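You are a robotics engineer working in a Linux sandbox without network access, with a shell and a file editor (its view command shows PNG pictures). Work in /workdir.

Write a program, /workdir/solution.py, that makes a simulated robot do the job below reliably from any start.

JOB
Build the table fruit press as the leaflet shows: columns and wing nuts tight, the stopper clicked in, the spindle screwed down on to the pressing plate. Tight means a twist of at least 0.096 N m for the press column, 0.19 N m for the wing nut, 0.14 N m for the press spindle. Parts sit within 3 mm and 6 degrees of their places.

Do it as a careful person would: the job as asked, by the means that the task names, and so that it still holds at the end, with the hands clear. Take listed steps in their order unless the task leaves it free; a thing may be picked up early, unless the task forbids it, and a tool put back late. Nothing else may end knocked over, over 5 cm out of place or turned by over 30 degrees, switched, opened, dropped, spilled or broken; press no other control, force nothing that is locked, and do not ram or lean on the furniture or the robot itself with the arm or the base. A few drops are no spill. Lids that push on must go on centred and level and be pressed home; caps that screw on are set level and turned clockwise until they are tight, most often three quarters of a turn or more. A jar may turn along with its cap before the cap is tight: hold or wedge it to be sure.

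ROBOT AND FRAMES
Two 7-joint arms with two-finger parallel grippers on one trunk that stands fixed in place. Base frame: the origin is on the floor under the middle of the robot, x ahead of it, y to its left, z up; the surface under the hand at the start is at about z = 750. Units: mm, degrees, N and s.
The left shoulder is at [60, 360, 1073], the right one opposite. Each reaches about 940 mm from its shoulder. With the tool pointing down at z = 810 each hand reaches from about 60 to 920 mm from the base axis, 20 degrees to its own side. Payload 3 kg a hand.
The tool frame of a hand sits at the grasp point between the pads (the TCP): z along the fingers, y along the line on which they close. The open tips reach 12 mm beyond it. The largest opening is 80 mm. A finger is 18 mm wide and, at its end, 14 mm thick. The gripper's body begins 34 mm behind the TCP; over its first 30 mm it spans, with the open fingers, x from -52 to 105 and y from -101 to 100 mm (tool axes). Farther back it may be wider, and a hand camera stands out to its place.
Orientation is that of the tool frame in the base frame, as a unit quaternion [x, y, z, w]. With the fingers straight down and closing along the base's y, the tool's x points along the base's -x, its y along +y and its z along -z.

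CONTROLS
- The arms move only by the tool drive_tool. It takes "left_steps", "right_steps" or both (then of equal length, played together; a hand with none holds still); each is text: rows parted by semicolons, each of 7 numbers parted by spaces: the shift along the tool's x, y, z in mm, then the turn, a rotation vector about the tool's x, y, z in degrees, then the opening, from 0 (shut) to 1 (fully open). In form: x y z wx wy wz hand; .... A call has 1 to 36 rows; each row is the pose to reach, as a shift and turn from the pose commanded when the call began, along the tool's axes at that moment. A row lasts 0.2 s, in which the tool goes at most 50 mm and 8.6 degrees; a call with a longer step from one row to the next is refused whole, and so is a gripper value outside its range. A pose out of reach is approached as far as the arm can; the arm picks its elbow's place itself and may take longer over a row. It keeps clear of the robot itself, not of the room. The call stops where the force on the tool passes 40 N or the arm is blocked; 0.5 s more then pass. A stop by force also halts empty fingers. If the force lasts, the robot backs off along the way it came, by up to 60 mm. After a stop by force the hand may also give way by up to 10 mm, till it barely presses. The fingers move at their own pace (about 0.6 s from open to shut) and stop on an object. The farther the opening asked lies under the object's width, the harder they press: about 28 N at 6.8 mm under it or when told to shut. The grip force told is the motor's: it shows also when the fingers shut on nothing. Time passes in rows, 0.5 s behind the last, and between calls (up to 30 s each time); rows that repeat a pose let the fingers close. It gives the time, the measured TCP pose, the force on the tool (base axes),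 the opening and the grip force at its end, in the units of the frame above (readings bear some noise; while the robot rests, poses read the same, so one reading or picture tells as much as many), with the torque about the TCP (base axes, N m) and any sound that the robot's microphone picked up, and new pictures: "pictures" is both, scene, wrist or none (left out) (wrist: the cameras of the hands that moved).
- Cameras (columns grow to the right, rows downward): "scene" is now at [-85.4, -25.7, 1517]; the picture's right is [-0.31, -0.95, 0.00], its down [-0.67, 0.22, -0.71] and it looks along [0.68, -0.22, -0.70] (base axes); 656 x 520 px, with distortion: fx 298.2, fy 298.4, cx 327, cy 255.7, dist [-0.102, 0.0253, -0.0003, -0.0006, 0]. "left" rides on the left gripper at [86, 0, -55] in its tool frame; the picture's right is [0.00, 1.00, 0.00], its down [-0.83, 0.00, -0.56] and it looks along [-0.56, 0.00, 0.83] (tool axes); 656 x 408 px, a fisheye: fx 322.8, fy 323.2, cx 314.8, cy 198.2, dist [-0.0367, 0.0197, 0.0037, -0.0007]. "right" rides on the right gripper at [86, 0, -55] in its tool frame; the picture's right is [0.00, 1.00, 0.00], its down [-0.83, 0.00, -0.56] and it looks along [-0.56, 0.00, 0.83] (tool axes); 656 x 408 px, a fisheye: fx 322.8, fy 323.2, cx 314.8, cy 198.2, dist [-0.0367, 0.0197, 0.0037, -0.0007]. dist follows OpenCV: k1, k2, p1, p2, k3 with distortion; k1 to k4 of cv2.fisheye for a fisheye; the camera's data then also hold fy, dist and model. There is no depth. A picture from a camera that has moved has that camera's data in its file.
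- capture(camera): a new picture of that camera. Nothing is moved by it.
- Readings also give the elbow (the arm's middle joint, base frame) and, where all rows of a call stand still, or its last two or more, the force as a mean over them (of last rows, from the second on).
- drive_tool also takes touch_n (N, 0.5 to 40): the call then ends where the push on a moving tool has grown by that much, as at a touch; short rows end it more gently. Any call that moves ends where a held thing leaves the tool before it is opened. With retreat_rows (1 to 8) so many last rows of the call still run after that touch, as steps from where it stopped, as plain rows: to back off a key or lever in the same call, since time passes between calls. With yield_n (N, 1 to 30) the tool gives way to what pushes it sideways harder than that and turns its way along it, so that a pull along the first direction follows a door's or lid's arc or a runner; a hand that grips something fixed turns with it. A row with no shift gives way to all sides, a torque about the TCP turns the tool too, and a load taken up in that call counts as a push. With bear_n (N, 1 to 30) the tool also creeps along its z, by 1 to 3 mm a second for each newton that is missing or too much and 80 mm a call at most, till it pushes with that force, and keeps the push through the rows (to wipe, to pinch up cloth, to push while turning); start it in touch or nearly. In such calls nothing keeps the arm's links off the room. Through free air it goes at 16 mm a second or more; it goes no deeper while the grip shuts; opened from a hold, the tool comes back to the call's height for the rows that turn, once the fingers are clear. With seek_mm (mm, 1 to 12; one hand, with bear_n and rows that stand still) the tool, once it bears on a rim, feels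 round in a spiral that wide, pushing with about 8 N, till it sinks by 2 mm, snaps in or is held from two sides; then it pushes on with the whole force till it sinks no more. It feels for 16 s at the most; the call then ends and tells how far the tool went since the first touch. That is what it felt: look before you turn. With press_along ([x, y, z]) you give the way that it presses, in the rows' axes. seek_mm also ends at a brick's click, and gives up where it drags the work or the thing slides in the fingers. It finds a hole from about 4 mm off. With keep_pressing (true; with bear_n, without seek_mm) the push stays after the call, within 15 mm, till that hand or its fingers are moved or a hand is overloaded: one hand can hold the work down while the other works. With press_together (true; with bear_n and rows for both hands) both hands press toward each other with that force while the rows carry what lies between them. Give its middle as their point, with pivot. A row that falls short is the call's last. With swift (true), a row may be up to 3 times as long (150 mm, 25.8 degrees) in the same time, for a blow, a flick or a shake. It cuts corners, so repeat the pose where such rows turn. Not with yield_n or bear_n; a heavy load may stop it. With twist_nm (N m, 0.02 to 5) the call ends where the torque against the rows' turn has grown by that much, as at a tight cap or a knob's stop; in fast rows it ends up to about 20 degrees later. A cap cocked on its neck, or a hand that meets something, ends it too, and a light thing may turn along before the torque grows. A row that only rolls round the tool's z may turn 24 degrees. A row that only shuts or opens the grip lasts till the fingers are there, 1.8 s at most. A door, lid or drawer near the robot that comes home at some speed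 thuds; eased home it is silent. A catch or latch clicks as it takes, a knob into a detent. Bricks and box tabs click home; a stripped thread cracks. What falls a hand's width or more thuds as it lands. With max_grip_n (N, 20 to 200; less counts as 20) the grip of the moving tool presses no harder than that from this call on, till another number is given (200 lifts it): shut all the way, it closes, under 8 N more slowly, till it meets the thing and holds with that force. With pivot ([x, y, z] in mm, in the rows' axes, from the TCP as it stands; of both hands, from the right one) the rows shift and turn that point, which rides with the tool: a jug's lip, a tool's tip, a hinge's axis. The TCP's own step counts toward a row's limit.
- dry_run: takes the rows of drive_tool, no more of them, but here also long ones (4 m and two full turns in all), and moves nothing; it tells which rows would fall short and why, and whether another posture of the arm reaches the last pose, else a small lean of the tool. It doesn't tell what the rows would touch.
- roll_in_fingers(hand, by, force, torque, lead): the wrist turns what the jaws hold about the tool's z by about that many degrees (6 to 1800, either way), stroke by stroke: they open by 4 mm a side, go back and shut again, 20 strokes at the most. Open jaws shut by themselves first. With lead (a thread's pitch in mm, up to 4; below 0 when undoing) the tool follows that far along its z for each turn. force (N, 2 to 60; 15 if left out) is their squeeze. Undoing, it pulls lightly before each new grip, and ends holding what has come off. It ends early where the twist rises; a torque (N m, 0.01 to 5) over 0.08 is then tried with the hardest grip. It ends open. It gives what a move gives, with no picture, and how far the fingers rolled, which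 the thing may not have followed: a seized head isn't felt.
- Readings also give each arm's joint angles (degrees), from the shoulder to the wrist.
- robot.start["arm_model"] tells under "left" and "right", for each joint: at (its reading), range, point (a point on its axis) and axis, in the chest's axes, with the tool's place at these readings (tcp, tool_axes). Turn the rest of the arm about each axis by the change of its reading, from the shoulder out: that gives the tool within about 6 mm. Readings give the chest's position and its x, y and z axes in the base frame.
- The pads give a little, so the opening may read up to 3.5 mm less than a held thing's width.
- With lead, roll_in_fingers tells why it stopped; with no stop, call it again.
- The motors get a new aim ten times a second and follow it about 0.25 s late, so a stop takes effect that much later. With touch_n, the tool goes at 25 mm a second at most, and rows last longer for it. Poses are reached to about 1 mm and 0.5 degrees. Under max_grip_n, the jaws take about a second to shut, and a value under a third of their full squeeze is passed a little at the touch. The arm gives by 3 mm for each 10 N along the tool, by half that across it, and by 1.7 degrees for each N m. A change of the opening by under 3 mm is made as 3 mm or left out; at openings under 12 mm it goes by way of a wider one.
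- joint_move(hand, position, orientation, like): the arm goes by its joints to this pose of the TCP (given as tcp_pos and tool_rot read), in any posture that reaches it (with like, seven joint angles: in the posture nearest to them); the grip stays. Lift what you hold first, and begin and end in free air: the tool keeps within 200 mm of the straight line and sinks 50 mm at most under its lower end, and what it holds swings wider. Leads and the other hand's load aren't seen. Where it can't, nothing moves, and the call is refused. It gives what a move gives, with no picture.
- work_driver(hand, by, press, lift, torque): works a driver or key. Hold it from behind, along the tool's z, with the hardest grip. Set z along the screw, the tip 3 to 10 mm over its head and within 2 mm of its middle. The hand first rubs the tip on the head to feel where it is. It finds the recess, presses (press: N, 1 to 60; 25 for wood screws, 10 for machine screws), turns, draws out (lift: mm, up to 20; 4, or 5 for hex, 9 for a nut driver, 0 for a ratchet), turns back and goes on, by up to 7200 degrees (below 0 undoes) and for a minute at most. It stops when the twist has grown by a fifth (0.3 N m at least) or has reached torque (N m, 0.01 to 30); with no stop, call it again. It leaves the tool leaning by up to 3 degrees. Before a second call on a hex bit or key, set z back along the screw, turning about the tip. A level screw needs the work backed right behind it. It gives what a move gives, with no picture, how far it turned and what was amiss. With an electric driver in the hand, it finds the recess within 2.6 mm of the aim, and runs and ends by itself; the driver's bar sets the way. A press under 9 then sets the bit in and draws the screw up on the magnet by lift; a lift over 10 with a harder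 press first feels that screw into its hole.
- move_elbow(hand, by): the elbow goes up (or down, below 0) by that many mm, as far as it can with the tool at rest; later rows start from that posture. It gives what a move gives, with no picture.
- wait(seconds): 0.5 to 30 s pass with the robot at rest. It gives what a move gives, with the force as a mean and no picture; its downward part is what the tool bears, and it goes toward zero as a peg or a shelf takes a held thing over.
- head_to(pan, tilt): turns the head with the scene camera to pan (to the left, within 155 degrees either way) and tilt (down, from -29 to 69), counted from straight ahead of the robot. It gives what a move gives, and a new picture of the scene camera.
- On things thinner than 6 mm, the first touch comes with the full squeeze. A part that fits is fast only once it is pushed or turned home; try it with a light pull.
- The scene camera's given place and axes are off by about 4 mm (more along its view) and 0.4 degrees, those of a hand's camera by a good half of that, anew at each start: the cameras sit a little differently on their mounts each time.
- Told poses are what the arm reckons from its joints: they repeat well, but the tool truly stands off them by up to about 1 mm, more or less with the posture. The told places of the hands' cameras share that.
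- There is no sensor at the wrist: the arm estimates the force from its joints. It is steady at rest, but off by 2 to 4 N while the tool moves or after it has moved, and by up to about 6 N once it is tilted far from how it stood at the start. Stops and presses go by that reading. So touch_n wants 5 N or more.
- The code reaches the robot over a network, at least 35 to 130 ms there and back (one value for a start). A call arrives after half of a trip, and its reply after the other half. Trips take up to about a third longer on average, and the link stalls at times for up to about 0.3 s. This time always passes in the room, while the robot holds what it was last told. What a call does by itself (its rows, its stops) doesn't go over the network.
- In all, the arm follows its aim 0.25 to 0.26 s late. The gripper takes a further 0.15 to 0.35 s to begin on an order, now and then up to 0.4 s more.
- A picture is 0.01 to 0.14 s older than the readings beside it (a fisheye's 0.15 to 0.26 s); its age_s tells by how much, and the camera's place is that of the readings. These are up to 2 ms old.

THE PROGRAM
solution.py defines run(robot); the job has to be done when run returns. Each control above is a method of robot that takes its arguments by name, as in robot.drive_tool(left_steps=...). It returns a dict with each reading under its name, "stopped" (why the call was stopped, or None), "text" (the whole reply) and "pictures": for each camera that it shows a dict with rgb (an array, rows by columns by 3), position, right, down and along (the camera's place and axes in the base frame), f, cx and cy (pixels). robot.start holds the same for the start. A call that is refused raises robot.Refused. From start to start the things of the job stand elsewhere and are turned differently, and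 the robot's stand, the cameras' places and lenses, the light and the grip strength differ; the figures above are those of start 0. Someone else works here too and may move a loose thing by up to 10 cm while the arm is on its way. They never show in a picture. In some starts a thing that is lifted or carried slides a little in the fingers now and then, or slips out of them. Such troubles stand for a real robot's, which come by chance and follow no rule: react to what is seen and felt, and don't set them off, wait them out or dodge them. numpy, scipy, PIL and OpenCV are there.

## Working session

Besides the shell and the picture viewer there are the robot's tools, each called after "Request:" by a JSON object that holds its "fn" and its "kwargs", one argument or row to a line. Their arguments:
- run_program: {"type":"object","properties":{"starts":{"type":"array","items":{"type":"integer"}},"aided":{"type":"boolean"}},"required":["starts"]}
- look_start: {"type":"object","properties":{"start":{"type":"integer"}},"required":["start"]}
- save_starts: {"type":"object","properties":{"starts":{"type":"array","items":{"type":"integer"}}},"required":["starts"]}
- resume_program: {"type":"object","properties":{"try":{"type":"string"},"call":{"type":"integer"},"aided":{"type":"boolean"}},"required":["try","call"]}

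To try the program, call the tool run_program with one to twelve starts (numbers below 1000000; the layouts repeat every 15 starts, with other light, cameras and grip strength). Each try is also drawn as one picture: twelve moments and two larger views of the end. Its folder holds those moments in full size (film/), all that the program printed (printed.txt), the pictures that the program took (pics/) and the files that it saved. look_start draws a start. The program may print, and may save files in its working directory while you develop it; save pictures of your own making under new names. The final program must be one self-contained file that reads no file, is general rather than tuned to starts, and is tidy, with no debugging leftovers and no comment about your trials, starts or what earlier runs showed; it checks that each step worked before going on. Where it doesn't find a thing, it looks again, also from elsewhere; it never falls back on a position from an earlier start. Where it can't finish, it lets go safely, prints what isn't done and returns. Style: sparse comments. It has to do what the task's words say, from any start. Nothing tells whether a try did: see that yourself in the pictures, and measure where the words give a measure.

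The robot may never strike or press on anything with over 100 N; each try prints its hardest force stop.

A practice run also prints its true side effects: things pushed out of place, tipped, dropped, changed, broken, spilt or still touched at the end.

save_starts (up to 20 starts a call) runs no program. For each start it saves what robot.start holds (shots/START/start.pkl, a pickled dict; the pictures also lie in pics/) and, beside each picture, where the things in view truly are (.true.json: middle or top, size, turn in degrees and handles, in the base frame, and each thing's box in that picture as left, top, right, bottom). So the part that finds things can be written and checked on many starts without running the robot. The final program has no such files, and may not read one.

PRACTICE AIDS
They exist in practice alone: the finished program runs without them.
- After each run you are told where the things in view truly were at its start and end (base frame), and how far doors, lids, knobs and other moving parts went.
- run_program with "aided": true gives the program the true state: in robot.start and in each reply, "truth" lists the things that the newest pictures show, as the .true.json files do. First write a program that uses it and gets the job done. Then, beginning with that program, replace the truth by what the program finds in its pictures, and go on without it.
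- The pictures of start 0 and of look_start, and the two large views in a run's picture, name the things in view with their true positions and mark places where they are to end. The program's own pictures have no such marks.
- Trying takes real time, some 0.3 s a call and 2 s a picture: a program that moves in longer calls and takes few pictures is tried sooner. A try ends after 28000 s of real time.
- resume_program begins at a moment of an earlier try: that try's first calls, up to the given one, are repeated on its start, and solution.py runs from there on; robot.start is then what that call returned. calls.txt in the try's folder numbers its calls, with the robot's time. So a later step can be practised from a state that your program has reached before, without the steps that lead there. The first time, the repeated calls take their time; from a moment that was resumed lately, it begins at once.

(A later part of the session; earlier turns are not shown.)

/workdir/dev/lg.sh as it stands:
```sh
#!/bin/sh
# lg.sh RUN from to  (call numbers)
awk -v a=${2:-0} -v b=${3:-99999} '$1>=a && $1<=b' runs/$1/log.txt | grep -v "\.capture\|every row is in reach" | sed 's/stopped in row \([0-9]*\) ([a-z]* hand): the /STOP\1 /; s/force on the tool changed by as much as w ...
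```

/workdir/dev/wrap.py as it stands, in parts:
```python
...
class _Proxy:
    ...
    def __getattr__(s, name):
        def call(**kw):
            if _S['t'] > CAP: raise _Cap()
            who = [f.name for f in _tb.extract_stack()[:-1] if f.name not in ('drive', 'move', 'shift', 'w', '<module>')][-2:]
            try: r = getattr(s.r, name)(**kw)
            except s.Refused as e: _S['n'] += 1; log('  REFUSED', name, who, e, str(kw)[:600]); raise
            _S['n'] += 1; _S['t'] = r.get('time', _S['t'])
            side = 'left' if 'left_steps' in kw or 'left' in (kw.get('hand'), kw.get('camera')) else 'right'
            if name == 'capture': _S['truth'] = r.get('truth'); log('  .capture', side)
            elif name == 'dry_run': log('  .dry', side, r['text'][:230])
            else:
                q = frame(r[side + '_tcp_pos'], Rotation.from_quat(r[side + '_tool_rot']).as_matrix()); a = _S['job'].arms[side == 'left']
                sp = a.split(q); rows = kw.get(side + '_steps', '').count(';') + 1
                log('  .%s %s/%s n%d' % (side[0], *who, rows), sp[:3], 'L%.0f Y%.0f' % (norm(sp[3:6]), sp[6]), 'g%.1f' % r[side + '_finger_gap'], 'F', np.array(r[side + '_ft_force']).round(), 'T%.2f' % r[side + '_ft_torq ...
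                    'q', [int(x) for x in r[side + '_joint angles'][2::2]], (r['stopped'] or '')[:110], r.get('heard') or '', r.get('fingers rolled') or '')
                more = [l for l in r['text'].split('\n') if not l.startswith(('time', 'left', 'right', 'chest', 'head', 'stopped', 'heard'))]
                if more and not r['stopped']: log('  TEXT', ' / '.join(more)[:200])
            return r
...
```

View /tmp/ev.png

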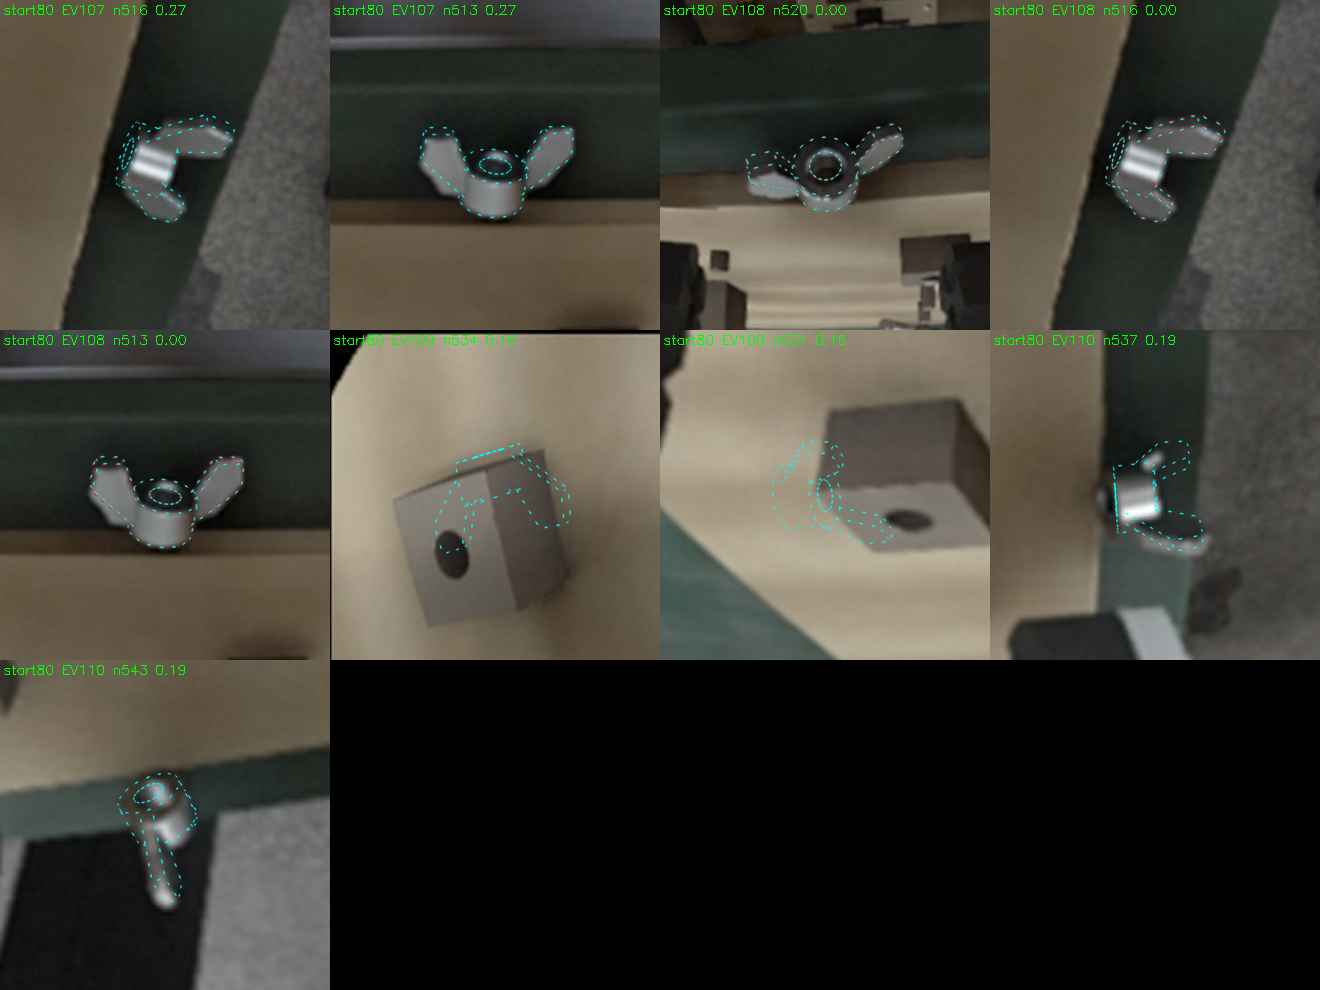

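```bash
cd /workdir && sed -i "s/'stopped', 'heard'))\]/'stopped', 'heard', 'stops so far'))]/" dev/wrap.py && sed -i 's/grep -v "\\.capture\\|every row is in reach"/grep -v "\\.capture\\|every row is in reach\\|stops so far"/' dev/lg.sh && W=200 sh dev/lg.sh 018_start65 462 520; ls runs | grep -E "start(5|20|35|50|65|80)$"
```

```text
 462 602.4 .r let_go/back_off n4 [729.7 -161.5 945.9] L0 Y90 g41.9 F [1 0 -1] T0.12 q [-21, 14, -81] 
 462 602.4 > confirm bar
 463 602.4 EV101 inspect BAR 0.37 [729.3 -161.1 894.4] t0.3 y0 d[-0.2 0.3 -0.2] r[-0.3 0 0.2] | est-true [-0.7 0 -1.6] tilt 0
 463 602.4 < confirm True 
 463 602.4 real 2653 cpu 143 MB 213
 463 602.4 > mount nut
 463 602.4 > advance nut
 463 602.4 > find nut
 465 605.8 .r travel/go n12 [561.3 -403.4 869.1] L0 Y60 g79.9 F [1 -2 0] T0.10 q [-34, 15, -76] 
 468 608.1 .r travel/go n8 [555.2 -361.2 868.9] L0 Y-45 g79.9 F [-2 -2 -1] T-0.04 q [-50, 26, 26] 
 469 608.1 EV102 find NUT 0.36 [583.7 -380.4 760.2] t100.9 y-96 
 469 608.1 > plan nut
 470 608.1 LEG right c11.6 R [567.9 -379.5 766 ] L33 Y-6 -> spot[614 -404.2 781.6] L44 Y10 grip[2.5 8.3 14.5] w38.4 short6
 470 608.1 > pick nut
 472 641.8 .r travel/go n8 [548.3 -377.8 794.8] L34 Y-6 g49.8 F [1 -1 1] T0.26 q [-66, 133, -72] 
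 473 641.8 EV103 fit:pick NUT 0.00 [584.1 -380.7 760.2] t100.9 y-97 d[0.4 -0.3 0 ] r[0 0 -0.2] 
 473 641.8 still True
 474 642.7 .r pick/lower_round n1 [555 -378.8 786.4] L33 Y-7 g49.8 F [0 -1 -0] T0.19 q [-65, 132, -71] 
 475 644.5 .r lower_round/feel n6 [568.6 -379.3 765.3] L33 Y-7 g49.8 F [0 0 2] T0.24 q [-63, 134, -71] 
 476 645.7 .r lower_round/feel n3 [568.4 -378.9 765.2] L33 Y-7 g49.8 F [1 0 3] T0.31 q [-63, 134, -71] STOP3 touch
 477 646.4 .r pick/lower_round n1 [568.5 -379 765.2] L33 Y-7 g49.8 F [1 0 3] T0.31 q [-63, 134, -71] 
 478 647.8 .r pick/fingers n2 [568.5 -379.1 765.8] L33 Y-7 g37.0 F [1 -2 2] T0.35 q [-63, 134, -71] 
 479 648.8 .r transfer/pick n2 [568.4 -379.8 789.8] L33 Y-7 g37.0 F [2 -1 0] T0.18 q [-66, 131, -70] 
 479 648.8 > put
 481 651.2 .r travel/go n12 [613.7 -401.9 809 ] L39 Y9 g37.0 F [1 -1 -3] T0.04 q [-69, 46, -39] STOP9 arm was blocked (forearm on something outside); the commanded pose is now t 
 481 651.2 PRINT nut: the right arm did not get there
 481 651.2 > lay_down
 481 651.2 PRINT nut, while laying it down: there is no room for it
 482 652.8 .r lower_here/feel n7 [617.7 -401.1 806 ] L38 Y9 g37.0 F [2 -1 -4] T-0.11 q [-68, 46, -39] STOP4 arm was blocked (forearm on something outside); the commanded pose is now t 
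 483 654.1 .r let_go/fingers n2 [618 -401.1 805.9] L37 Y9 g50.2 F [2 -1 -4] T-0.12 q [-68, 46, -39] 
 484 655.5 .r let_go/back_off n4 [638.7 -395.4 832.5] L38 Y9 g50.2 F [2 -3 -3] T-0.09 q [-69, 44, -37] 
 485 656.5 .r free_hand/fingers n2 [638.7 -395.3 832.5] L38 Y9 g50.2 F [2 -3 -3] T-0.09 q [-69, 44, -37] 
 486 657.8 .r free_hand/back_off n4 [658.9 -388.9 860.4] L38 Y9 g50.2 F [0 -1 -5] T-0.06 q [-70, 43, -36] 
 486 657.8 > advance nut
 486 657.8 > find nut
 488 660.0 .r travel/go n7 [586.4 -402.4 908.8] L0 Y0 g79.9 F [0 -1 -0] T0.09 q [-84, 67, -47] 
 491 662.3 .r travel/go n8 [619.3 -428.1 908.3] L0 Y105 g79.9 F [1 0 -2] T0.06 q [-74, 55, -147] 
 492 662.3 EV104 find NUT 0.41 [618.6 -402.8 761.6] t0.5 y-58 
 492 662.3 > plan nut
 493 662.3 LEG right c0.2 [618.7 -402.8 775.3] L1 Y122 -> seat[729.5 -266.4 933 ] L0 Y60 grip[0 0 13.7] w16.1 short0
 493 662.3 > pick nut
 495 665.6 .r travel/go n6 [619 -402.3 810.6] L1 Y122 g28.1 F [0 -3 -1] T0.22 q [-60, 62, -165] 
 496 665.6 EV105 fit:pick NUT 0.00 [618.5 -402.5 761.6] t0.5 y-59 d[-0.1 0.3 0 ] r[0 0 -0.8] 
 496 665.6 still True
 497 666.5 .r pick/lower_round n1 [619.1 -402 799.8] L0 Y121 g28.1 F [0 -2 -1] T0.22 q [-59, 63, -164] 
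 498 668.3 .r lower_round/feel n6 [618.7 -402.7 775.1] L1 Y121 g28.1 F [1 -2 -0] T-0.03 q [-56, 66, -166] 
 499 669.7 .r pick/fingers n2 [618.7 -402.8 774.9] L1 Y121 g16.2 F [1 -2 0] T-0.04 q [-56, 66, -166] 
 500 670.6 .r transfer/pick n2 [618.5 -402.5 798.6] L0 Y121 g16.2 F [0 -1 -1] T0.07 q [-58, 63, -165] 
 500 670.6 > put
 502 674.1 .r travel/go n14 [729.4 -266.5 948.8] L0 Y60 g16.2 F [2 -1 0] T0.19 q [-73, 59, -82] 
 503 674.1 EV106 see_load NUT 0.09 [729.5 -266.2 935.5] t0.2 y-120 d[0 0 0] r[0 0 0] 
 503 674.1 EV107 fit:see_load BASE 0.00 [730.2 -161 761.6] t0.0 y0 d[0.4 -0.8 0 ] r[0 0 0.1] 
 503 674.1 > enter
 504 675.1 .r enter/align n1 [730 -266.7 940.7] L0 Y60 g16.2 F [2 -2 1] T0.15 q [-73, 59, -83] 
 505 676.6 .r enter/feel n4 [731 -265.6 932.3] L0 Y60 g15.8 F [0 -1 -1] T0.18 q [-72, 59, -83] STOP4 touch
 505 676.6 < enter True left -0.4
 505 676.6 > screw nut
 506 678.1 .r screw/stroke n5 [730.8 -265.3 931.9] L0 Y-37 g15.8 F [1 4 0] T0.17 q [-79, 68, 12] 
 507 679.5 .r screw/fingers n2 [730.6 -266.7 931.9] L0 Y-37 g44.9 F [0 1 -1] T0.06 q [-79, 68, 11] 
 508 681.7 .r screw/wind_back n8 [730.4 -265.6 932.3] L0 Y143 g44.9 F [-2 -1 -1] T0.15 q [-63, 50, -162] 
 509 684.9 .r screw/stroke n11 [731.2 -265.8 932.1] L0 Y-37 g15.8 F [0 1 -0] T0.18 q [-79, 68, 12] 
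 510 686.4 .r screw/fingers n2 [731.1 -266.9 932.1] L0 Y-37 g44.9 F [0 -1 -0] T0.12 q [-79, 68, 11] 
 511 688.7 .r screw/wind_back n8 [730.6 -265.7 932 ] L0 Y143 g44.9 F [1 0 -1] T0.15 q [-63, 50, -162] 
 512 691.9 .r screw/stroke n11 [730.9 -265.7 931.5] L0 Y-37 g15.8 F [1 1 0] T0.02 q [-80, 68, 11] 
 513 693.3 .r screw/fingers n2 [731 -266.7 931.5] L0 Y-37 g44.9 F [0 -2 0] T0.02 q [-80, 68, 11] 
 514 695.6 .r screw/wind_back n8 [730.6 -266.3 931.7] L0 Y143 g44.9 F [0 0 -1] T0.02 q [-64, 50, -162] 
 515 698.8 .r screw/stroke n11 [731.1 -265.6 931.2] L0 Y-37 g15.8 F [2 2 0] T0.12 q [-80, 69, 11] 
 516 700.2 .r screw/fingers n2 [730.6 -266.7 931 ] L0 Y-37 g44.9 F [1 0 1] T0.11 q [-80, 68, 11] 
 517 702.3 .r screw/wind_back n8 [730.5 -267 931 ] L0 Y143 g44.9 F [-1 0 -1] T0.05 q [-64, 51, -163] 
 518 705.5 .r screw/stroke n11 [730.9 -265.6 930.3] L0 Y-37 g15.8 F [2 3 -0] T-0.01 q [-80, 69, 11] 
 519 706.9 .r screw/fingers n2 [730.8 -266.1 930.3] L0 Y-37 g44.9 F [0 -1 -1] T-0.05 q [-80, 68, 11] 
 520 709.1 .r screw/wind_back n8 [730.6 -266.4 931.2] L0 Y143 g44.9 F [0 -1 -2] T0.00 q [-64, 51, -163] 
010_start5
013_start5
014_start20
015_start35
016_start50
018_start65
018_start80
```

```bash
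cd /workdir && W=260 sh dev/lg.sh 018_start180 660 830
```

```text
 660 959.6 .r screw/stroke n15 [630 -313.6 926.9] L0 Y-10 g15.4 F [-1 2 1] T0.06 q [99, 61, -23] STOP15 twist
 661 960.8 .r screw/stroke n3 [630 -313.7 926.9] L0 Y-16 g15.8 F [0 0 1] T0.45 q [98, 61, -17] 
 662 962.3 .r screw/fingers n2 [630 -313.7 926.8] L0 Y-17 g44.9 F [0 1 1] T0.03 q [98, 61, -16] 
 663 963.7 .r screw/back_off n4 [629.8 -313.7 961.8] L0 Y-17 g44.9 F [0 0 1] T-0.09 q [94, 59, -16] 
 664 965.8 .r back_off/raise_elbow n1 [630.3 -313.7 962.1] L0 Y-17 g44.9 F [0 -1 1] T-0.01 q [142, 12, 13] 
 664 965.8 > confirm nut
 665 965.8 EV122 inspect NUT 0.34 [629.9 -313.4 912.9] t0.4 y18 d[-0.2 -0.7 0.3] r[0.2 -0.3 34.7] 
 665 965.8 < confirm True 
 665 965.8 real 4308 cpu 178 MB 218
 665 965.8 > mount spindle
 665 965.8 > advance spindle
 665 965.8 > find spindle
 667 968.5 .r travel/go n9 [494.3 -551.9 880 ] L0 Y-45 g79.7 F [-1 -1 3] T-0.02 q [122, 22, 5] 
 670 970.8 .r travel/go n8 [499.6 -593.6 879.6] L0 Y60 g79.7 F [-1 1 3] T-0.08 q [120, 31, -110] 
 671 970.8 EV123 find SPINDLE 0.39 [544 -595 767] t86.0 y-131 
 671 970.8 > plan spindle
 672 970.8 LEG right c8.6 R [510.3 -564.8 778.8] L26 Y-42 -> stand[618 -507.5 809.2] L60 Y67 grip[1.2 8.5 45.9] w11.5 short6
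 672 970.8 > pick spindle
 674 974.8 .r travel/go n10 [499 -555.4 810.7] L26 Y-41 g23.0 F [2 0 2] T-0.11 q [128, 111, -63] 
 675 974.8 EV124 fit:pick SPINDLE 0.00 [544.5 -595.4 767 ] t86.0 y-131 d[0.4 -0.5 0 ] r[0 0 0] 
 675 974.8 still True
 676 975.7 .r pick/lower_round n1 [502.7 -558.1 800.4] L26 Y-41 g23.0 F [1 0 3] T0.02 q [129, 113, -63] 
 677 977.5 .r lower_round/feel n6 [510.8 -565.1 778.7] L26 Y-41 g23.0 F [1 0 3] T0.09 q [130, 116, -65] 
 678 978.7 .r lower_round/feel n3 [510.4 -565 776.9] L26 Y-41 g23.0 F [2 0 4] T-0.01 q [130, 116, -65] STOP3 touch
 679 979.5 .r pick/lower_round n1 [510.5 -565 776.9] L26 Y-41 g23.0 F [2 0 4] T-0.01 q [130, 116, -65] 
 680 980.9 .r pick/fingers n2 [510.9 -565.1 777.1] L26 Y-42 g10.8 F [1 0 4] T-0.07 q [130, 116, -64] 
 681 981.8 .r transfer/pick n2 [510.9 -565.7 801.6] L26 Y-42 g10.8 F [1 0 1] T-0.16 q [128, 110, -61] 
 681 981.8 > put
 683 985.7 .r travel/go n18 [618.8 -508.5 899 ] L60 Y66 g11.0 F [3 2 0] T-0.07 q [113, 0, -70] STOP17 arm was blocked (forearm on something outside); the commanded pose is now 
 683 985.7 PRINT spindle: the right arm did not get there
 683 985.7 > lay_down
 683 985.7 > put
 685 986.8 .r travel/go n10 [618.7 -508.7 899.8] L59 Y63 g11.0 F [2 2 -0] T-0.07 q [114, 1, -70] STOP2 arm was blocked (forearm on something outside); the commanded pose is now t 
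 685 986.8 PRINT spindle, while laying it down: the right arm did not get there
 686 988.0 .r lower_here/feel n16 [621.4 -508.2 898.8] L59 Y63 g11.0 F [2 1 -0] T-0.20 q [114, 1, -69] STOP4 arm was blocked (forearm on something outside); the commanded pose is now t 
 687 989.4 .r let_go/fingers n2 [621.4 -508.3 898.9] L59 Y63 g24.0 F [2 2 0] T-0.18 q [114, 1, -69] 
 688 990.8 .r let_go/back_off n4 [633.9 -482.1 914.7] L59 Y63 g24.0 F [2 2 1] T-0.19 q [113, 1, -69] 
 689 991.8 .r free_hand/fingers n2 [633.9 -482.2 914.7] L59 Y63 g24.0 F [2 2 1] T-0.21 q [113, 1, -69] 
 690 993.1 .r free_hand/back_off n4 [647.3 -454.5 933.1] L59 Y63 g24.0 F [2 2 1] T-0.06 q [113, 1, -69] 
 690 993.1 > advance spindle
 690 993.1 > find spindle
 692 995.6 .r travel/go n9 [576.2 -538.5 1035.4] L0 Y30 g79.9 F [0 -1 1] T0.02 q [92, 25, -67] 
 695 998.0 .r travel/go n8 [605.8 -465.9 1035.1] L0 Y-75 g79.9 F [-1 0 0] T-0.10 q [86, 50, 29] 
 696 998.0 EV125 find SPINDLE 0.25 [611.5 -665.3 769.2] t90.5 y168 
 698 1009.9 .r travel/go n8 [619.8 -600.4 878.8] L0 Y-90 g79.9 F [0 1 3] T-0.05 q [109, 62, 30] 
 701 1012.3 .r travel/go n8 [594.2 -634 879.3] L0 Y15 g79.9 F [0 1 1] T-0.08 q [118, 50, -73] 
 704 1014.6 .r travel/go n8 [632.9 -650.4 879.1] L0 Y120 g79.9 F [-1 1 2] T-0.11 q [121, 50, -175] 
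 705 1014.6 EV126 find SPINDLE 0.42 [627 -594.6 840.5] t178.7 y166 
 707 1026.1 .r travel/go n11 [826.2 -277.3 920.2] L0 Y120 g79.9 F [0 0 2] T-0.06 q [126, 47, -131] 
 710 1027.9 .r travel/go n5 [774.2 -453.5 920.9] L0 Y105 g79.9 F [-1 1 2] T-0.12 q [120, 50, -136] 
 713 1029.7 .r travel/go n5 [760.1 -624.9 920.7] L0 Y90 g79.9 F [-1 1 1] T-0.09 q [115, 58, -134] 
 716 1031.4 .r travel/go n5 [634.8 -732.7 921.4] L0 Y75 g79.9 F [0 1 3] T-0.13 q [109, 59, -138] 
 719 1033.2 .r travel/go n5 [525.9 -613.4 921.2] L0 Y75 g79.9 F [0 0 2] T0.00 q [97, 60, -142] 
 722 1034.9 .r travel/go n5 [539.7 -454.3 921.2] L0 Y90 g79.9 F [0 0 2] T-0.05 q [92, 60, -141] 
 725 1036.7 .r travel/go n5 [514.1 -283.4 920.4] L0 Y105 g79.9 F [0 1 2] T-0.02 q [89, 61, -137] 
 728 1039.8 .r park/go n12 [381 -540.7 1099.9] L0 Y0 g79.9 F [-1 0 0] T-0.18 q [53, 46, -71] 
 730 1043.0 .l travel/go n13 [551.4 116.6 920.5] L0 Y-60 g79.9 F [-2 -1 3] T-0.08 q [50, -21, -18] 
 733 1044.8 .l travel/go n4 [515.4 -7.4 920.8] L0 Y-75 g79.9 F [-1 0 2] T-0.09 q [50, -28, -17] 
 736 1046.8 .l travel/go n6 [731.7 -33.2 920.7] L0 Y-60 g79.9 F [-2 0 2] T-0.13 q [35, -31, -18] 
 739 1048.5 .l travel/go n5 [720.9 158.7 920.8] L0 Y-45 g79.9 F [0 1 2] T-0.05 q [37, -27, -12] 
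 742 1051.1 .l travel/go n9 [632.7 103.6 921.1] L0 Y-165 g79.9 F [-1 0 2] T-0.08 q [61, -44, -114] 
 743 1051.1 EV127 find SPINDLE 0.20 [644.6 -525.9 779.6] t96.3 y-16 
 745 1084.0 .l park/go n15 [379.7 539.5 1100.1] L0 Y0 g79.9 F [0 -1 1] T-0.03 q [130, -39, 6] 
 747 1086.9 .r travel/go n11 [608.6 -569.7 886.1] L0 Y15 g79.9 F [0 -1 2] T-0.03 q [104, 66, -74] 
 750 1089.2 .r travel/go n8 [648.1 -586.4 885.8] L0 Y120 g79.9 F [-1 1 1] T-0.06 q [116, 52, -172] 
 751 1089.2 EV128 find SPINDLE 0.24 [643.3 -529.2 792.4] t106.0 y-14 
 751 1089.2 > plan spindle
 752 1089.2 LEG right c9.8 R [632.2 -572.7 785.7] L61 Y-104 -> stand[614.6 -521.3 808.3] L45 Y90 grip[0 6 45] w11.5 short4
 752 1089.2 > pick spindle
 753 1089.2 .dry right right hand would fall short: row 11, 12 (row 11: joint 1 at its end (1 is at the shoulder); short by 4.0 mm and 30.0 degrees; another posture of the arm reaches the last pose)
 754 1100.5 .r go/unwind n5 [647.3 -586.7 1079.6] L0 Y120 g79.9 F [-1 0 2] T-0.02 q [101, 39, -165] 
 755 1104.9 .r go/unwind n1 [380.2 -539.5 1099.9] L0 Y0 g79.9 F [-1 0 3] T0.05 q [-16, -10, -20] 
 757 1108.6 .r travel/go n15 [625 -603.7 803 ] L61 Y-104 g23.5 F [-1 -2 -1] T-0.55 q [-20, 67, 31] 
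 758 1108.6 EV129 fit:pick SPINDLE 0.00 [643.8 -529.7 792.4] t106.0 y-15 d[0.5 -0.5 0 ] r[0 0 -0.1] 
 758 1108.6 still False
 758 1108.6 PRINT spindle: it is no longer where it was
 759 1109.7 .r free_hand/fingers n2 [624.9 -603.7 803.1] L61 Y-104 g23.5 F [-1 -2 -1] T-0.55 q [-20, 67, 31] 
 760 1111.1 .r free_hand/back_off n4 [617 -632.8 819.9] L61 Y-104 g23.5 F [-1 -2 -1] T-0.36 q [-21, 66, 32] 
 760 1111.1 > advance spindle
 760 1111.1 > find spindle
 762 1114.2 .r travel/go n12 [615.2 -546.6 892.2] L0 Y-45 g79.4 F [-1 0 2] T0.05 q [-33, 19, 13] 
 765 1116.5 .r travel/go n8 [620.8 -588.9 892 ] L0 Y60 g79.4 F [2 1 3] T0.01 q [-16, 9, -88] 
 766 1116.5 EV130 find SPINDLE 0.27 [644.1 -526.3 775.8] t93.5 y-14 
 766 1116.5 > plan spindle
 767 1116.5 LEG right c7.4 R [632.7 -570.4 777.6] L34 Y76 -> stand[613.4 -510.9 808.6] L60 Y105 grip[0 4.6 45.4] w11.5 short2
 767 1116.5 > pick spindle
 769 1133.6 .r travel/go n7 [627.9 -589.3 808.7] L33 Y76 g24.0 F [-1 -1 6] T-0.22 q [-1, 41, -134] 
 770 1133.6 EV131 fit:pick SPINDLE 0.00 [644.4 -526.5 775.8] t93.5 y-15 d[0.4 -0.2 0 ] r[0 0 -0.2] 
 770 1133.6 still True
 771 1134.5 .r pick/lower_round n1 [631.3 -587.1 808.9] L33 Y76 g24.0 F [-3 -2 26] T-0.44 q [-1, 41, -134] 
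 772 1135.6 .r lower_round/feel n8 [634.1 -586.7 809.9] L33 Y76 g24.0 F [-2 -2 7] T-0.33 q [0, 41, -134] STOP3 touch
 772 1135.6 PRINT spindle: the fingers met something
 773 1136.6 .r free_hand/fingers n2 [634.5 -586.9 809.9] L33 Y76 g24.0 F [-3 -1 6] T-0.30 q [0, 41, -134] 
 774 1138.0 .r free_hand/back_off n4 [628.7 -604.6 836.8] L33 Y76 g24.0 F [-1 -1 -1] T-0.23 q [-1, 40, -133] 
 774 1138.0 > advance spindle
 774 1138.0 > find spindle
 776 1140.1 .r travel/go n7 [647.8 -586.6 882.1] L0 Y120 g79.9 F [0 0 2] T-0.03 q [-6, 5, -144] 
 779 1142.4 .r travel/go n8 [609.4 -570.8 882.2] L0 Y15 g79.9 F [0 1 1] T-0.02 q [-25, 16, -46] 
 780 1142.4 EV132 find SPINDLE 0.26 [642.6 -528.1 791.3] t105.1 y-13 
 780 1142.4 > plan spindle
 781 1142.4 LEG right c9.7 R [632.4 -572 785.3] L60 Y-103 -> stand[614.8 -521.3 808.3] L45 Y91 grip[-0.2 6 45.1] w11.5 short4
 781 1142.4 > pick spindle
 783 1157.8 .r travel/go n12 [625.1 -601.5 802.2] L60 Y-103 g23.8 F [0 -1 0] T-0.40 q [-19, 65, 32] 
 784 1157.8 EV133 fit:pick SPINDLE 0.00 [643 -528.7 791.3] t105.1 y-13 d[0.5 -0.6 0 ] r[0 0 -0.2] 
 784 1157.8 still False
 785 1158.8 .r pick/lower_round n1 [628.2 -593 797.4] L60 Y-103 g23.8 F [-1 -2 1] T-0.38 q [-18, 65, 32] 
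 786 1160.5 .r lower_round/feel n6 [632.7 -572.4 784.2] L60 Y-103 g23.8 F [-1 -3 0] T-0.35 q [-18, 67, 31] 
 787 1161.9 .r pick/fingers n2 [632.7 -572.6 784.2] L60 Y-103 g0.0 F [-1 -3 0] T-0.34 q [-18, 67, 31] 
 788 1163.7 .r pick/fingers n2 [632.7 -572.6 784.2] L60 Y-103 g24.0 F [-1 -3 0] T-0.35 q [-18, 67, 31] 
 788 1163.7 PRINT spindle: the fingers did not shut on it
 789 1164.6 .r free_hand/fingers n2 [632.7 -572.6 784.2] L60 Y-103 g24.0 F [-1 -3 0] T-0.35 q [-18, 67, 31] 
 790 1166.0 .r free_hand/back_off n4 [625.9 -601.8 801.9] L60 Y-103 g24.0 F [-1 -1 0] T-0.38 q [-19, 65, 32] 
 790 1166.0 > advance spindle
 790 1166.0 > find spindle
 792 1168.7 .r travel/go n10 [615 -545.5 892 ] L0 Y-45 g79.9 F [-1 0 1] T-0.12 q [-33, 20, 13] 
 795 1171.0 .r travel/go n8 [620.7 -588.4 892.2] L0 Y60 g79.9 F [0 0 1] T-0.05 q [-16, 10, -88] 
 796 1171.0 EV134 find SPINDLE 0.26 [642.6 -526.2 779.7] t96.4 y-13 
 796 1171.0 > plan spindle
 797 1171.0 LEG right c11.3 R [632.7 -568.8 777.8] L1 Y77 -> spot[682.6 -565.3 777.8] L1 Y90 grip[0 3 43.6] w11.5 short0
 797 1171.0 > pick spindle
 799 1195.7 .r travel/go n6 [633.2 -567.6 812 ] L1 Y77 g24.0 F [-2 -1 3] T0.05 q [-10, 9, -102] 
 800 1195.7 EV135 fit:pick SPINDLE 0.00 [642.6 -525.7 779.7] t96.4 y-13 d[0 0.6 0 ] r[0 0 0.1] 
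 800 1195.7 still True
 801 1196.6 .r pick/lower_round n1 [632.7 -567.9 801.8] L1 Y77 g24.0 F [-1 0 3] T-0.05 q [-10, 9, -102] 
 802 1198.4 .r lower_round/feel n6 [632.7 -568.2 777.9] L1 Y77 g24.0 F [-1 0 2] T-0.05 q [-9, 9, -102] 
 803 1199.7 .r pick/fingers n2 [632.6 -568.2 777.9] L1 Y77 g0.0 F [-1 0 2] T-0.04 q [-9, 9, -102] 
 804 1200.9 .r pick/fingers n2 [632.6 -568.2 777.9] L1 Y77 g24.0 F [-1 0 2] T-0.05 q [-9, 9, -102] 
 804 1200.9 PRINT spindle: the fingers did not shut on it
 805 1201.9 .r free_hand/fingers n2 [632.6 -568.2 777.9] L1 Y77 g24.0 F [-1 0 2] T-0.04 q [-9, 9, -102] 
 806 1203.3 .r free_hand/back_off n4 [632.8 -567.7 812.8] L1 Y77 g24.0 F [0 1 1] T-0.05 q [-10, 8, -102] 
 806 1203.3 > advance spindle
 806 1203.3 > find spindle
 808 1205.6 .r travel/go n6 [626.8 -589.1 885.7] L0 Y75 g79.7 F [-1 0 2] T-0.12 q [-13, 8, -102] 
 811 1208.0 .r travel/go n8 [610.7 -550.2 885.6] L0 Y-30 g79.7 F [0 -1 2] T-0.06 q [-32, 19, -2] 
 812 1208.0 EV136 find SPINDLE 0.29 [642.5 -527.3 786.6] t101.6 y-13 
 812 1208.0 > plan spindle
 813 1208.0 LEG right c11.5 R [632.7 -569.5 780.7] L4 Y-103 -> spot[682.6 -565.3 778.7] L1 Y-90 grip[0 3 43.6] w11.5 short0
 813 1208.0 > pick spindle
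 815 1239.3 .r travel/go n8 [632.5 -571.5 815.7] L4 Y-103 g23.0 F [0 0 2] T-0.10 q [-35, 40, 55] 
 816 1239.3 EV137 fit:pick SPINDLE 0.00 [644.1 -527.5 786.6] t101.6 y-14 d[1.5 -0.3 0 ] r[0 0 -1] 
 816 1239.3 still False
 817 1240.2 .r pick/lower_round n1 [633.5 -571.1 805.2] L4 Y-104 g23.0 F [0 0 3] T-0.15 q [-34, 41, 55] 
 818 1241.6 .r lower_round/feel n6 [633.6 -571.1 797.4] L4 Y-104 g23.0 F [1 0 4] T-0.08 q [-34, 41, 55] STOP4 touch
 818 1241.6 PRINT spindle: the fingers met something
 819 1242.6 .r free_hand/fingers n2 [633.5 -571.1 797.5] L4 Y-104 g23.0 F [1 0 4] T-0.09 q [-34, 41, 55] 
 820 1244.0 .r free_hand/back_off n4 [632.2 -572.7 832.1] L4 Y-104 g23.0 F [0 0 1] T-0.11 q [-36, 38, 57] 
 820 1244.0 > advance spindle
 820 1244.0 > find spindle
 822 1245.7 .r travel/go n5 [634.1 -536.9 889.1] L0 Y-90 g79.7 F [0 0 1] T-0.10 q [-40, 27, 55] 
 825 1248.0 .r travel/go n8 [608.8 -571.7 889 ] L0 Y15 g79.7 F [1 1 1] T-0.06 q [-23, 13, -45] 
 826 1248.0 EV138 find SPINDLE 0.26 [611.3 -662.9 786.6] t103.6 y167 
 828 1266.0 .r travel/go n7 [594.1 -632.9 887.4] L0 Y15 g79.7 F [-1 0 4] T-0.09 q [-24, 15, -52] 
```

```bash
cd /workdir && sed -n '660,690p' runs/018_start180/calls.txt | cut -c1-300; ls dev
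```

```text
660 959.6 s drive_tool
661 960.8 s drive_tool
662 962.3 s drive_tool
663 963.7 s drive_tool
664 965.8 s move_elbow
665 965.8 s capture
666 966.1 s dry_run
667 968.5 s drive_tool
668 968.5 s capture
669 968.6 s dry_run
670 970.8 s drive_tool
671 970.9 s capture
672 972.0 s dry_run
673 972.1 s dry_run
674 974.8 s drive_tool
675 974.8 s capture
676 975.7 s drive_tool
677 977.5 s drive_tool
678 978.7 s drive_tool
679 979.5 s drive_tool
680 980.9 s drive_tool
681 981.8 s drive_tool
682 981.9 s dry_run
683 985.7 s drive_tool
684 985.9 s dry_run
685 986.8 s drive_tool
686 988.0 s drive_tool
687 989.4 s drive_tool
688 990.8 s drive_tool
689 991.8 s drive_tool
690 993.1 s drive_tool
cal.pkl
calib_try.py
camlib.py
dimfit.py
dl.py
ed.py
ev.py
expB.py
expC_body.py
expD_body.py
expT.py
lay.py
lg.sh
lib0.py
mock.py
scrA.py
sol.py
src_ctx4
surv.py
t1.py
t10.py
t11.py
t12.py
t13.py
t14.py
t15.py
t16.py
t17.py
t18.py
t19.py
t2.py
t20.py
t21.py
t22.py
t23.py
t24.py
t25.py
t26.py
t27.py
t28.py
t29.py
t3.py
t30.py
t31.py
t32.py
t33.py
t34.py
t35.py
t36.py
t37.py
t4.py
t5.py
t6.py
t7.py
t8.py
t9.py
tw.py
verb.py
world1.pkl
world11.pkl
world12.pkl
world13.pkl
world2.pkl
world3.pkl
world5.pkl
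world6.pkl
world7.pkl
world9.pkl
wrap.py
```

```bash
cd /workdir && W=260 sh dev/lg.sh 018_start59 690 730; echo; W=260 sh dev/lg.sh 018_start67 650 700
```

```text
 690 999.5 EV129 see_load SPINDLE 0.09 [836.8 -423.7 776.9] t86.6 y-119 d[0 0 0] r[0 0 0] 
 690 999.5 > enter
 691 1000.6 .r put/enter n1 [799.2 -402.6 783 ] L11 Y-30 g11.0 F [-2 2 0] T0.37 q [-4, 9, 20] 
 692 1001.9 .r enter/feel n5 [799.2 -402.7 776.9] L11 Y-30 g11.0 F [-3 1 -0] T0.40 q [-4, 9, 20] STOP4 touch
 692 1001.9 < enter True left -0.1
 693 1003.2 .r let_go/fingers n2 [799.2 -402.7 776.8] L11 Y-30 g23.0 F [-3 1 -0] T0.40 q [-4, 9, 20] 
 694 1004.6 .r let_go/back_off n4 [805 -405.5 811.8] L11 Y-30 g23.0 F [0 3 -0] T0.25 q [-4, 9, 21] 
 694 1004.6 real 4406 cpu 120 MB 206
 694 1004.6 > advance spindle
 694 1004.6 > find spindle
 696 1006.5 .r travel/go n5 [779.4 -391.5 879.8] L0 Y-30 g79.9 F [-1 1 0] T0.26 q [-7, 6, 24] 
 699 1008.8 .r travel/go n8 [795.8 -430.8 879.9] L0 Y75 g79.9 F [-2 2 1] T0.19 q [10, -9, -75] 
 700 1008.8 EV130 find SPINDLE 0.43 [837 -423.3 767.2] t86.3 y-120 
 700 1008.8 > plan spindle
 701 1008.8 LEG right c8.1 R [797.6 -401.2 778.7] L26 Y-29 -> stand[661.8 -457.1 809.3] L60 Y113 grip[-1.2 8.5 45.9] w11.5 short6
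 701 1008.8 > pick spindle
 703 1012.5 .r travel/go n10 [783.2 -394.2 821.4] L26 Y-30 g23.8 F [-2 0 -1] T0.18 q [-20, -1, 36] STOP10 arm was blocked (forearm on something outside); the commanded pose is now 
 703 1012.5 PRINT spindle: the right arm did not get there
 704 1013.5 .r free_hand/fingers n2 [783.1 -394 821.7] L26 Y-30 g23.8 F [-2 0 -1] T0.10 q [-20, -1, 36] 
 705 1014.9 .r free_hand/back_off n4 [770.2 -386.2 853.7] L26 Y-30 g23.8 F [-1 1 1] T-0.04 q [-22, -2, 37] 
 705 1014.9 > advance spindle
 705 1014.9 > find spindle
 707 1017.6 .r travel/go n10 [796.6 -378.2 880.4] L0 Y-75 g79.9 F [0 1 -1] T0.14 q [-20, 17, 64] 
 710 1019.9 .r travel/go n8 [780.3 -417.1 879.9] L0 Y30 g79.9 F [-2 2 -1] T0.34 q [-1, 1, -35] 
 711 1019.9 EV131 find SPINDLE 0.39 [837 -423.1 768 ] t85.9 y-120 
 711 1019.9 > plan spindle
 712 1019.9 LEG right c7.7 R [796.8 -401 779.4] L41 Y151 -> stand[664.4 -473.1 810 ] L45 Y85 grip[-1.4 8 46.6] w11.5 short6
 712 1019.9 > pick spindle
 714 1024.8 .r travel/go n14 [776.6 -390 805.9] L41 Y151 g23.5 F [-1 1 -0] T0.13 q [-27, -72, -74] 
 715 1024.8 EV132 fit:pick SPINDLE 0.00 [836.8 -423.4 768 ] t85.9 y-120 d[-0.2 -0.2 0 ] r[0 0 -0.1] 
 715 1024.8 still True
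 716 1025.7 .r pick/lower_round n1 [782.9 -393.3 797.7] L41 Y151 g23.5 F [-2 0 -2] T-0.02 q [-26, -71, -75] 
 717 1027.5 .r lower_round/feel n6 [796.5 -401.7 779.9] L41 Y151 g23.5 F [-2 0 -0] T0.26 q [-24, -69, -77] 
 718 1028.9 .r lower_round/feel n3 [796.7 -402 777.1] L41 Y151 g23.5 F [-2 0 -2] T0.18 q [-24, -69, -76] STOP3 touch
 719 1029.6 .r pick/lower_round n1 [796.7 -402.1 777 ] L41 Y151 g23.5 F [-2 0 -2] T0.17 q [-24, -69, -76] 
 720 1031.2 .r pick/fingers n2 [796.6 -402 777.2] L41 Y151 g11.0 F [-2 1 -2] T0.11 q [-24, -69, -77] 
 721 1032.3 .r transfer/pick n2 [796.5 -401.5 801.2] L41 Y151 g11.3 F [-2 1 -2] T-0.04 q [-22, -68, -80] 
 721 1032.3 > put
 723 1036.2 .r travel/go n16 [664.4 -470.8 844.1] L45 Y85 g11.3 F [-3 4 -1] T0.19 q [38, 20, -121] 
 724 1036.2 EV133 see_load SPINDLE 0.09 [664.9 -465 798 ] t0.0 y165 d[0 0 0] r[0 0 0] 
 724 1036.2 EV134 fit:see_load BOARD 0.00 [681.4 -158.8 761.4] t0.0 y0 d[1.6 2.1 0 ] r[0 0 -0.2] 
 724 1036.2 > enter
 725 1037.2 .r enter/align n1 [664.7 -469.8 837 ] L45 Y85 g11.3 F [-1 5 -3] T0.29 q [38, 20, -121] 
 726 1039.4 .r enter/feel n8 [664.9 -470.5 811 ] L45 Y85 g11.3 F [-3 5 1] T0.08 q [37, 19, -122] STOP8 touch
 726 1039.4 < enter True left 1.5
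 727 1040.6 .r let_go/fingers n2 [664.9 -470.4 811 ] L45 Y85 g23.3 F [-3 5 1] T0.07 q [37, 19, -122] 
 728 1042.0 .r let_go/back_off n4 [662.1 -494.2 835.7] L45 Y85 g23.3 F [-2 3 0] T-0.05 q [37, 19, -122] 
 728 1042.0 real 4543 cpu 123 MB 206
 728 1042.0 > advance spindle
 728 1042.0 > plan spindle
 729 1042.0 LEG right c0.1 [665.4 -463.7 838.4] L0 Y-15 -> seat[681.3 -160.8 972.4] L0 Y60 grip[0 0 75] w19.5 short0
 729 1042.0 > pick spindle

 650 917.2 .r travel/go n8 [785.2 -301.1 787.9] L5 Y119 g10.8 F [-1 -2 -3] T0.20 q [6, 0, -115] 
 651 917.2 EV119 see_load SPINDLE 0.09 [807 -339.5 781 ] t87.1 y-150 d[0 0 0] r[0 0 0] 
 651 917.2 > enter
 652 918.2 .r put/enter n1 [785.2 -301 784.9] L5 Y119 g10.8 F [-2 -2 -2] T0.36 q [6, -1, -115] 
 653 919.6 .r enter/feel n5 [785.5 -301.2 776.6] L5 Y119 g10.8 F [-1 -1 -2] T0.16 q [6, -1, -115] STOP4 touch
 653 919.6 < enter True left -1.8
 654 920.9 .r let_go/fingers n2 [785.7 -301.1 777 ] L5 Y119 g23.6 F [-1 -1 -1] T0.31 q [6, -1, -115] 
 655 922.3 .r let_go/back_off n4 [784.2 -303.6 811 ] L5 Y119 g23.8 F [-1 0 -2] T0.14 q [6, -1, -115] 
 655 922.3 real 4047 cpu 114 MB 217
 655 922.3 > advance spindle
 655 922.3 > find spindle
 657 924.1 .r travel/go n6 [801.9 -328.8 881.7] L0 Y120 g80.0 F [-1 -2 -2] T0.18 q [5, -4, -115] 
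 660 926.4 .r travel/go n8 [762.3 -312.3 881.9] L0 Y15 g80.0 F [-1 -2 -2] T0.37 q [-14, 11, -17] 
 661 926.4 EV120 find SPINDLE 0.43 [806.5 -339.3 767.4] t86.1 y-150 
 661 926.4 > plan spindle
 662 926.4 LEG right c8.2 R [782.9 -300 778.6] L41 Y121 -> stand[616.1 -373.5 810.5] L45 Y98 grip[-1.1 8 46.5] w11.5 short6
 662 926.4 > pick spindle
 664 929.9 .r travel/go n11 [771.8 -280.6 855.4] L41 Y121 g23.9 F [-1 0 -2] T0.28 q [-21, -41, -73] STOP10 arm was blocked (forearm on something outside); the commanded pose is now 
 664 929.9 PRINT spindle: the right arm did not get there
 665 930.9 .r free_hand/fingers n2 [771.8 -280.5 855.5] L41 Y121 g23.9 F [-1 -1 -2] T0.28 q [-21, -41, -73] 
 666 932.2 .r free_hand/back_off n4 [760.4 -260.5 881.8] L41 Y121 g23.9 F [-2 -2 -1] T0.17 q [-20, -41, -73] 
 666 932.2 > advance spindle
 666 932.2 > find spindle
 668 934.9 .r travel/go n10 [773.4 -328.2 880.3] L0 Y60 g79.6 F [-1 0 -1] T-0.01 q [-6, 5, -60] 
 671 937.1 .r travel/go n8 [767.4 -286.4 880.8] L0 Y-45 g79.6 F [0 -1 -2] T0.32 q [-24, 20, 39] 
 672 937.1 EV121 find SPINDLE 0.43 [806.1 -340.4 768 ] t86.7 y-150 
 672 937.1 > plan spindle
 673 937.1 LEG right c9.6 R [786 -306.6 778.9] L27 Y-59 -> stand[611.7 -357.5 803.8] L60 Y113 grip[-1.1 8.5 39.8] w11.5 short6
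 673 937.1 > pick spindle
 675 940.7 .r travel/go n7 [776.1 -293.1 860.5] L27 Y-59 g23.8 F [-1 -1 -1] T0.16 q [-42, 9, 68] STOP6 arm was blocked (forearm on something outside); the commanded pose is now t 
 675 940.7 PRINT spindle: the right arm did not get there
 676 941.7 .r free_hand/fingers n2 [776.3 -293.2 860.7] L27 Y-59 g23.8 F [-2 -1 -1] T0.22 q [-42, 9, 68] 
 677 943.0 .r free_hand/back_off n4 [768 -279.8 892.1] L27 Y-59 g23.8 F [0 0 -3] T0.10 q [-44, 8, 69] 
 677 943.0 > advance spindle
 677 943.0 > find spindle
 679 944.9 .r travel/go n6 [779.1 -281.4 880.8] L0 Y-75 g80.0 F [0 -2 -2] T0.21 q [-30, 26, 67] 
 682 947.2 .r travel/go n8 [763.1 -319.8 880.5] L0 Y30 g80.0 F [0 0 -2] T0.18 q [-13, 10, -32] 
 683 947.2 EV122 find SPINDLE 0.45 [805.9 -339.7 766.9] t84.5 y-150 
 683 947.2 > plan spindle
 684 947.2 LEG right c11.4 R [783.4 -302.4 776.1] L6 Y121 -> spot[785.6 -336.5 776 ] L6 Y121 grip[-0.7 4.9 44.2] w11.5 short2
 684 947.2 > pick spindle
 686 957.2 .r travel/go n9 [785 -305.8 811.2] L6 Y121 g23.8 F [-1 -1 -2] T0.12 q [5, 0, -118] 
 687 957.2 EV123 fit:pick SPINDLE 0.00 [806.1 -339.4 766.9] t84.5 y-150 d[0.2 0.2 0 ] r[0 0 0] 
 687 957.2 still True
 688 958.1 .r pick/lower_round n1 [785 -303.8 799.7] L6 Y121 g23.8 F [0 -1 -1] T0.22 q [5, 0, -118] 
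 689 959.9 .r lower_round/feel n6 [783.5 -302.9 776 ] L6 Y121 g23.8 F [-1 -1 -2] T0.27 q [5, 0, -118] 
 690 961.2 .r lower_round/feel n3 [784.4 -302.6 776 ] L6 Y121 g23.8 F [-1 -1 -2] T0.18 q [5, 0, -118] STOP3 touch
 691 961.9 .r pick/lower_round n1 [783.5 -302.5 775.7] L6 Y121 g23.6 F [-1 -1 -2] T0.13 q [5, 0, -118] 
 692 963.3 .r pick/fingers n2 [783.5 -302.4 775.7] L6 Y121 g10.8 F [-1 -1 -2] T0.15 q [5, 0, -118] 
 693 964.2 .r transfer/pick n2 [783.2 -302.5 800.8] L5 Y121 g10.8 F [-1 -1 -2] T0.24 q [5, 0, -118] 
 693 964.2 > put
 695 965.9 .r travel/go n5 [785.5 -336.2 785.3] L6 Y121 g10.8 F [-1 -2 -3] T0.08 q [5, 0, -120] 
 696 965.9 EV124 see_load SPINDLE 0.09 [807.7 -373.5 776.5] t84.5 y-150 d[0 0 0] r[0 0 0] 
 696 965.9 > enter
 697 966.8 .r put/enter n1 [785.6 -336.5 781.5] L6 Y121 g10.8 F [-1 -1 -3] T0.38 q [5, 0, -120] 
 698 968.1 .r enter/feel n5 [786.1 -336.2 775.9] L5 Y121 g10.8 F [-1 -2 -2] T0.17 q [5, 0, -120] STOP4 touch
 698 968.1 < enter True left 0.4
 699 969.5 .r let_go/fingers n2 [786.1 -336.2 775.9] L5 Y121 g23.8 F [-1 -2 -2] T0.17 q [5, 0, -120] 
 700 970.8 .r let_go/back_off n4 [787.5 -339.4 810.6] L5 Y121 g23.8 F [0 -1 -2] T0.02 q [6, 0, -120] 
 700 970.8 real 4215 cpu 124 MB 217
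 700 970.8 > advance spindle
 700 970.8 > find spindle
```

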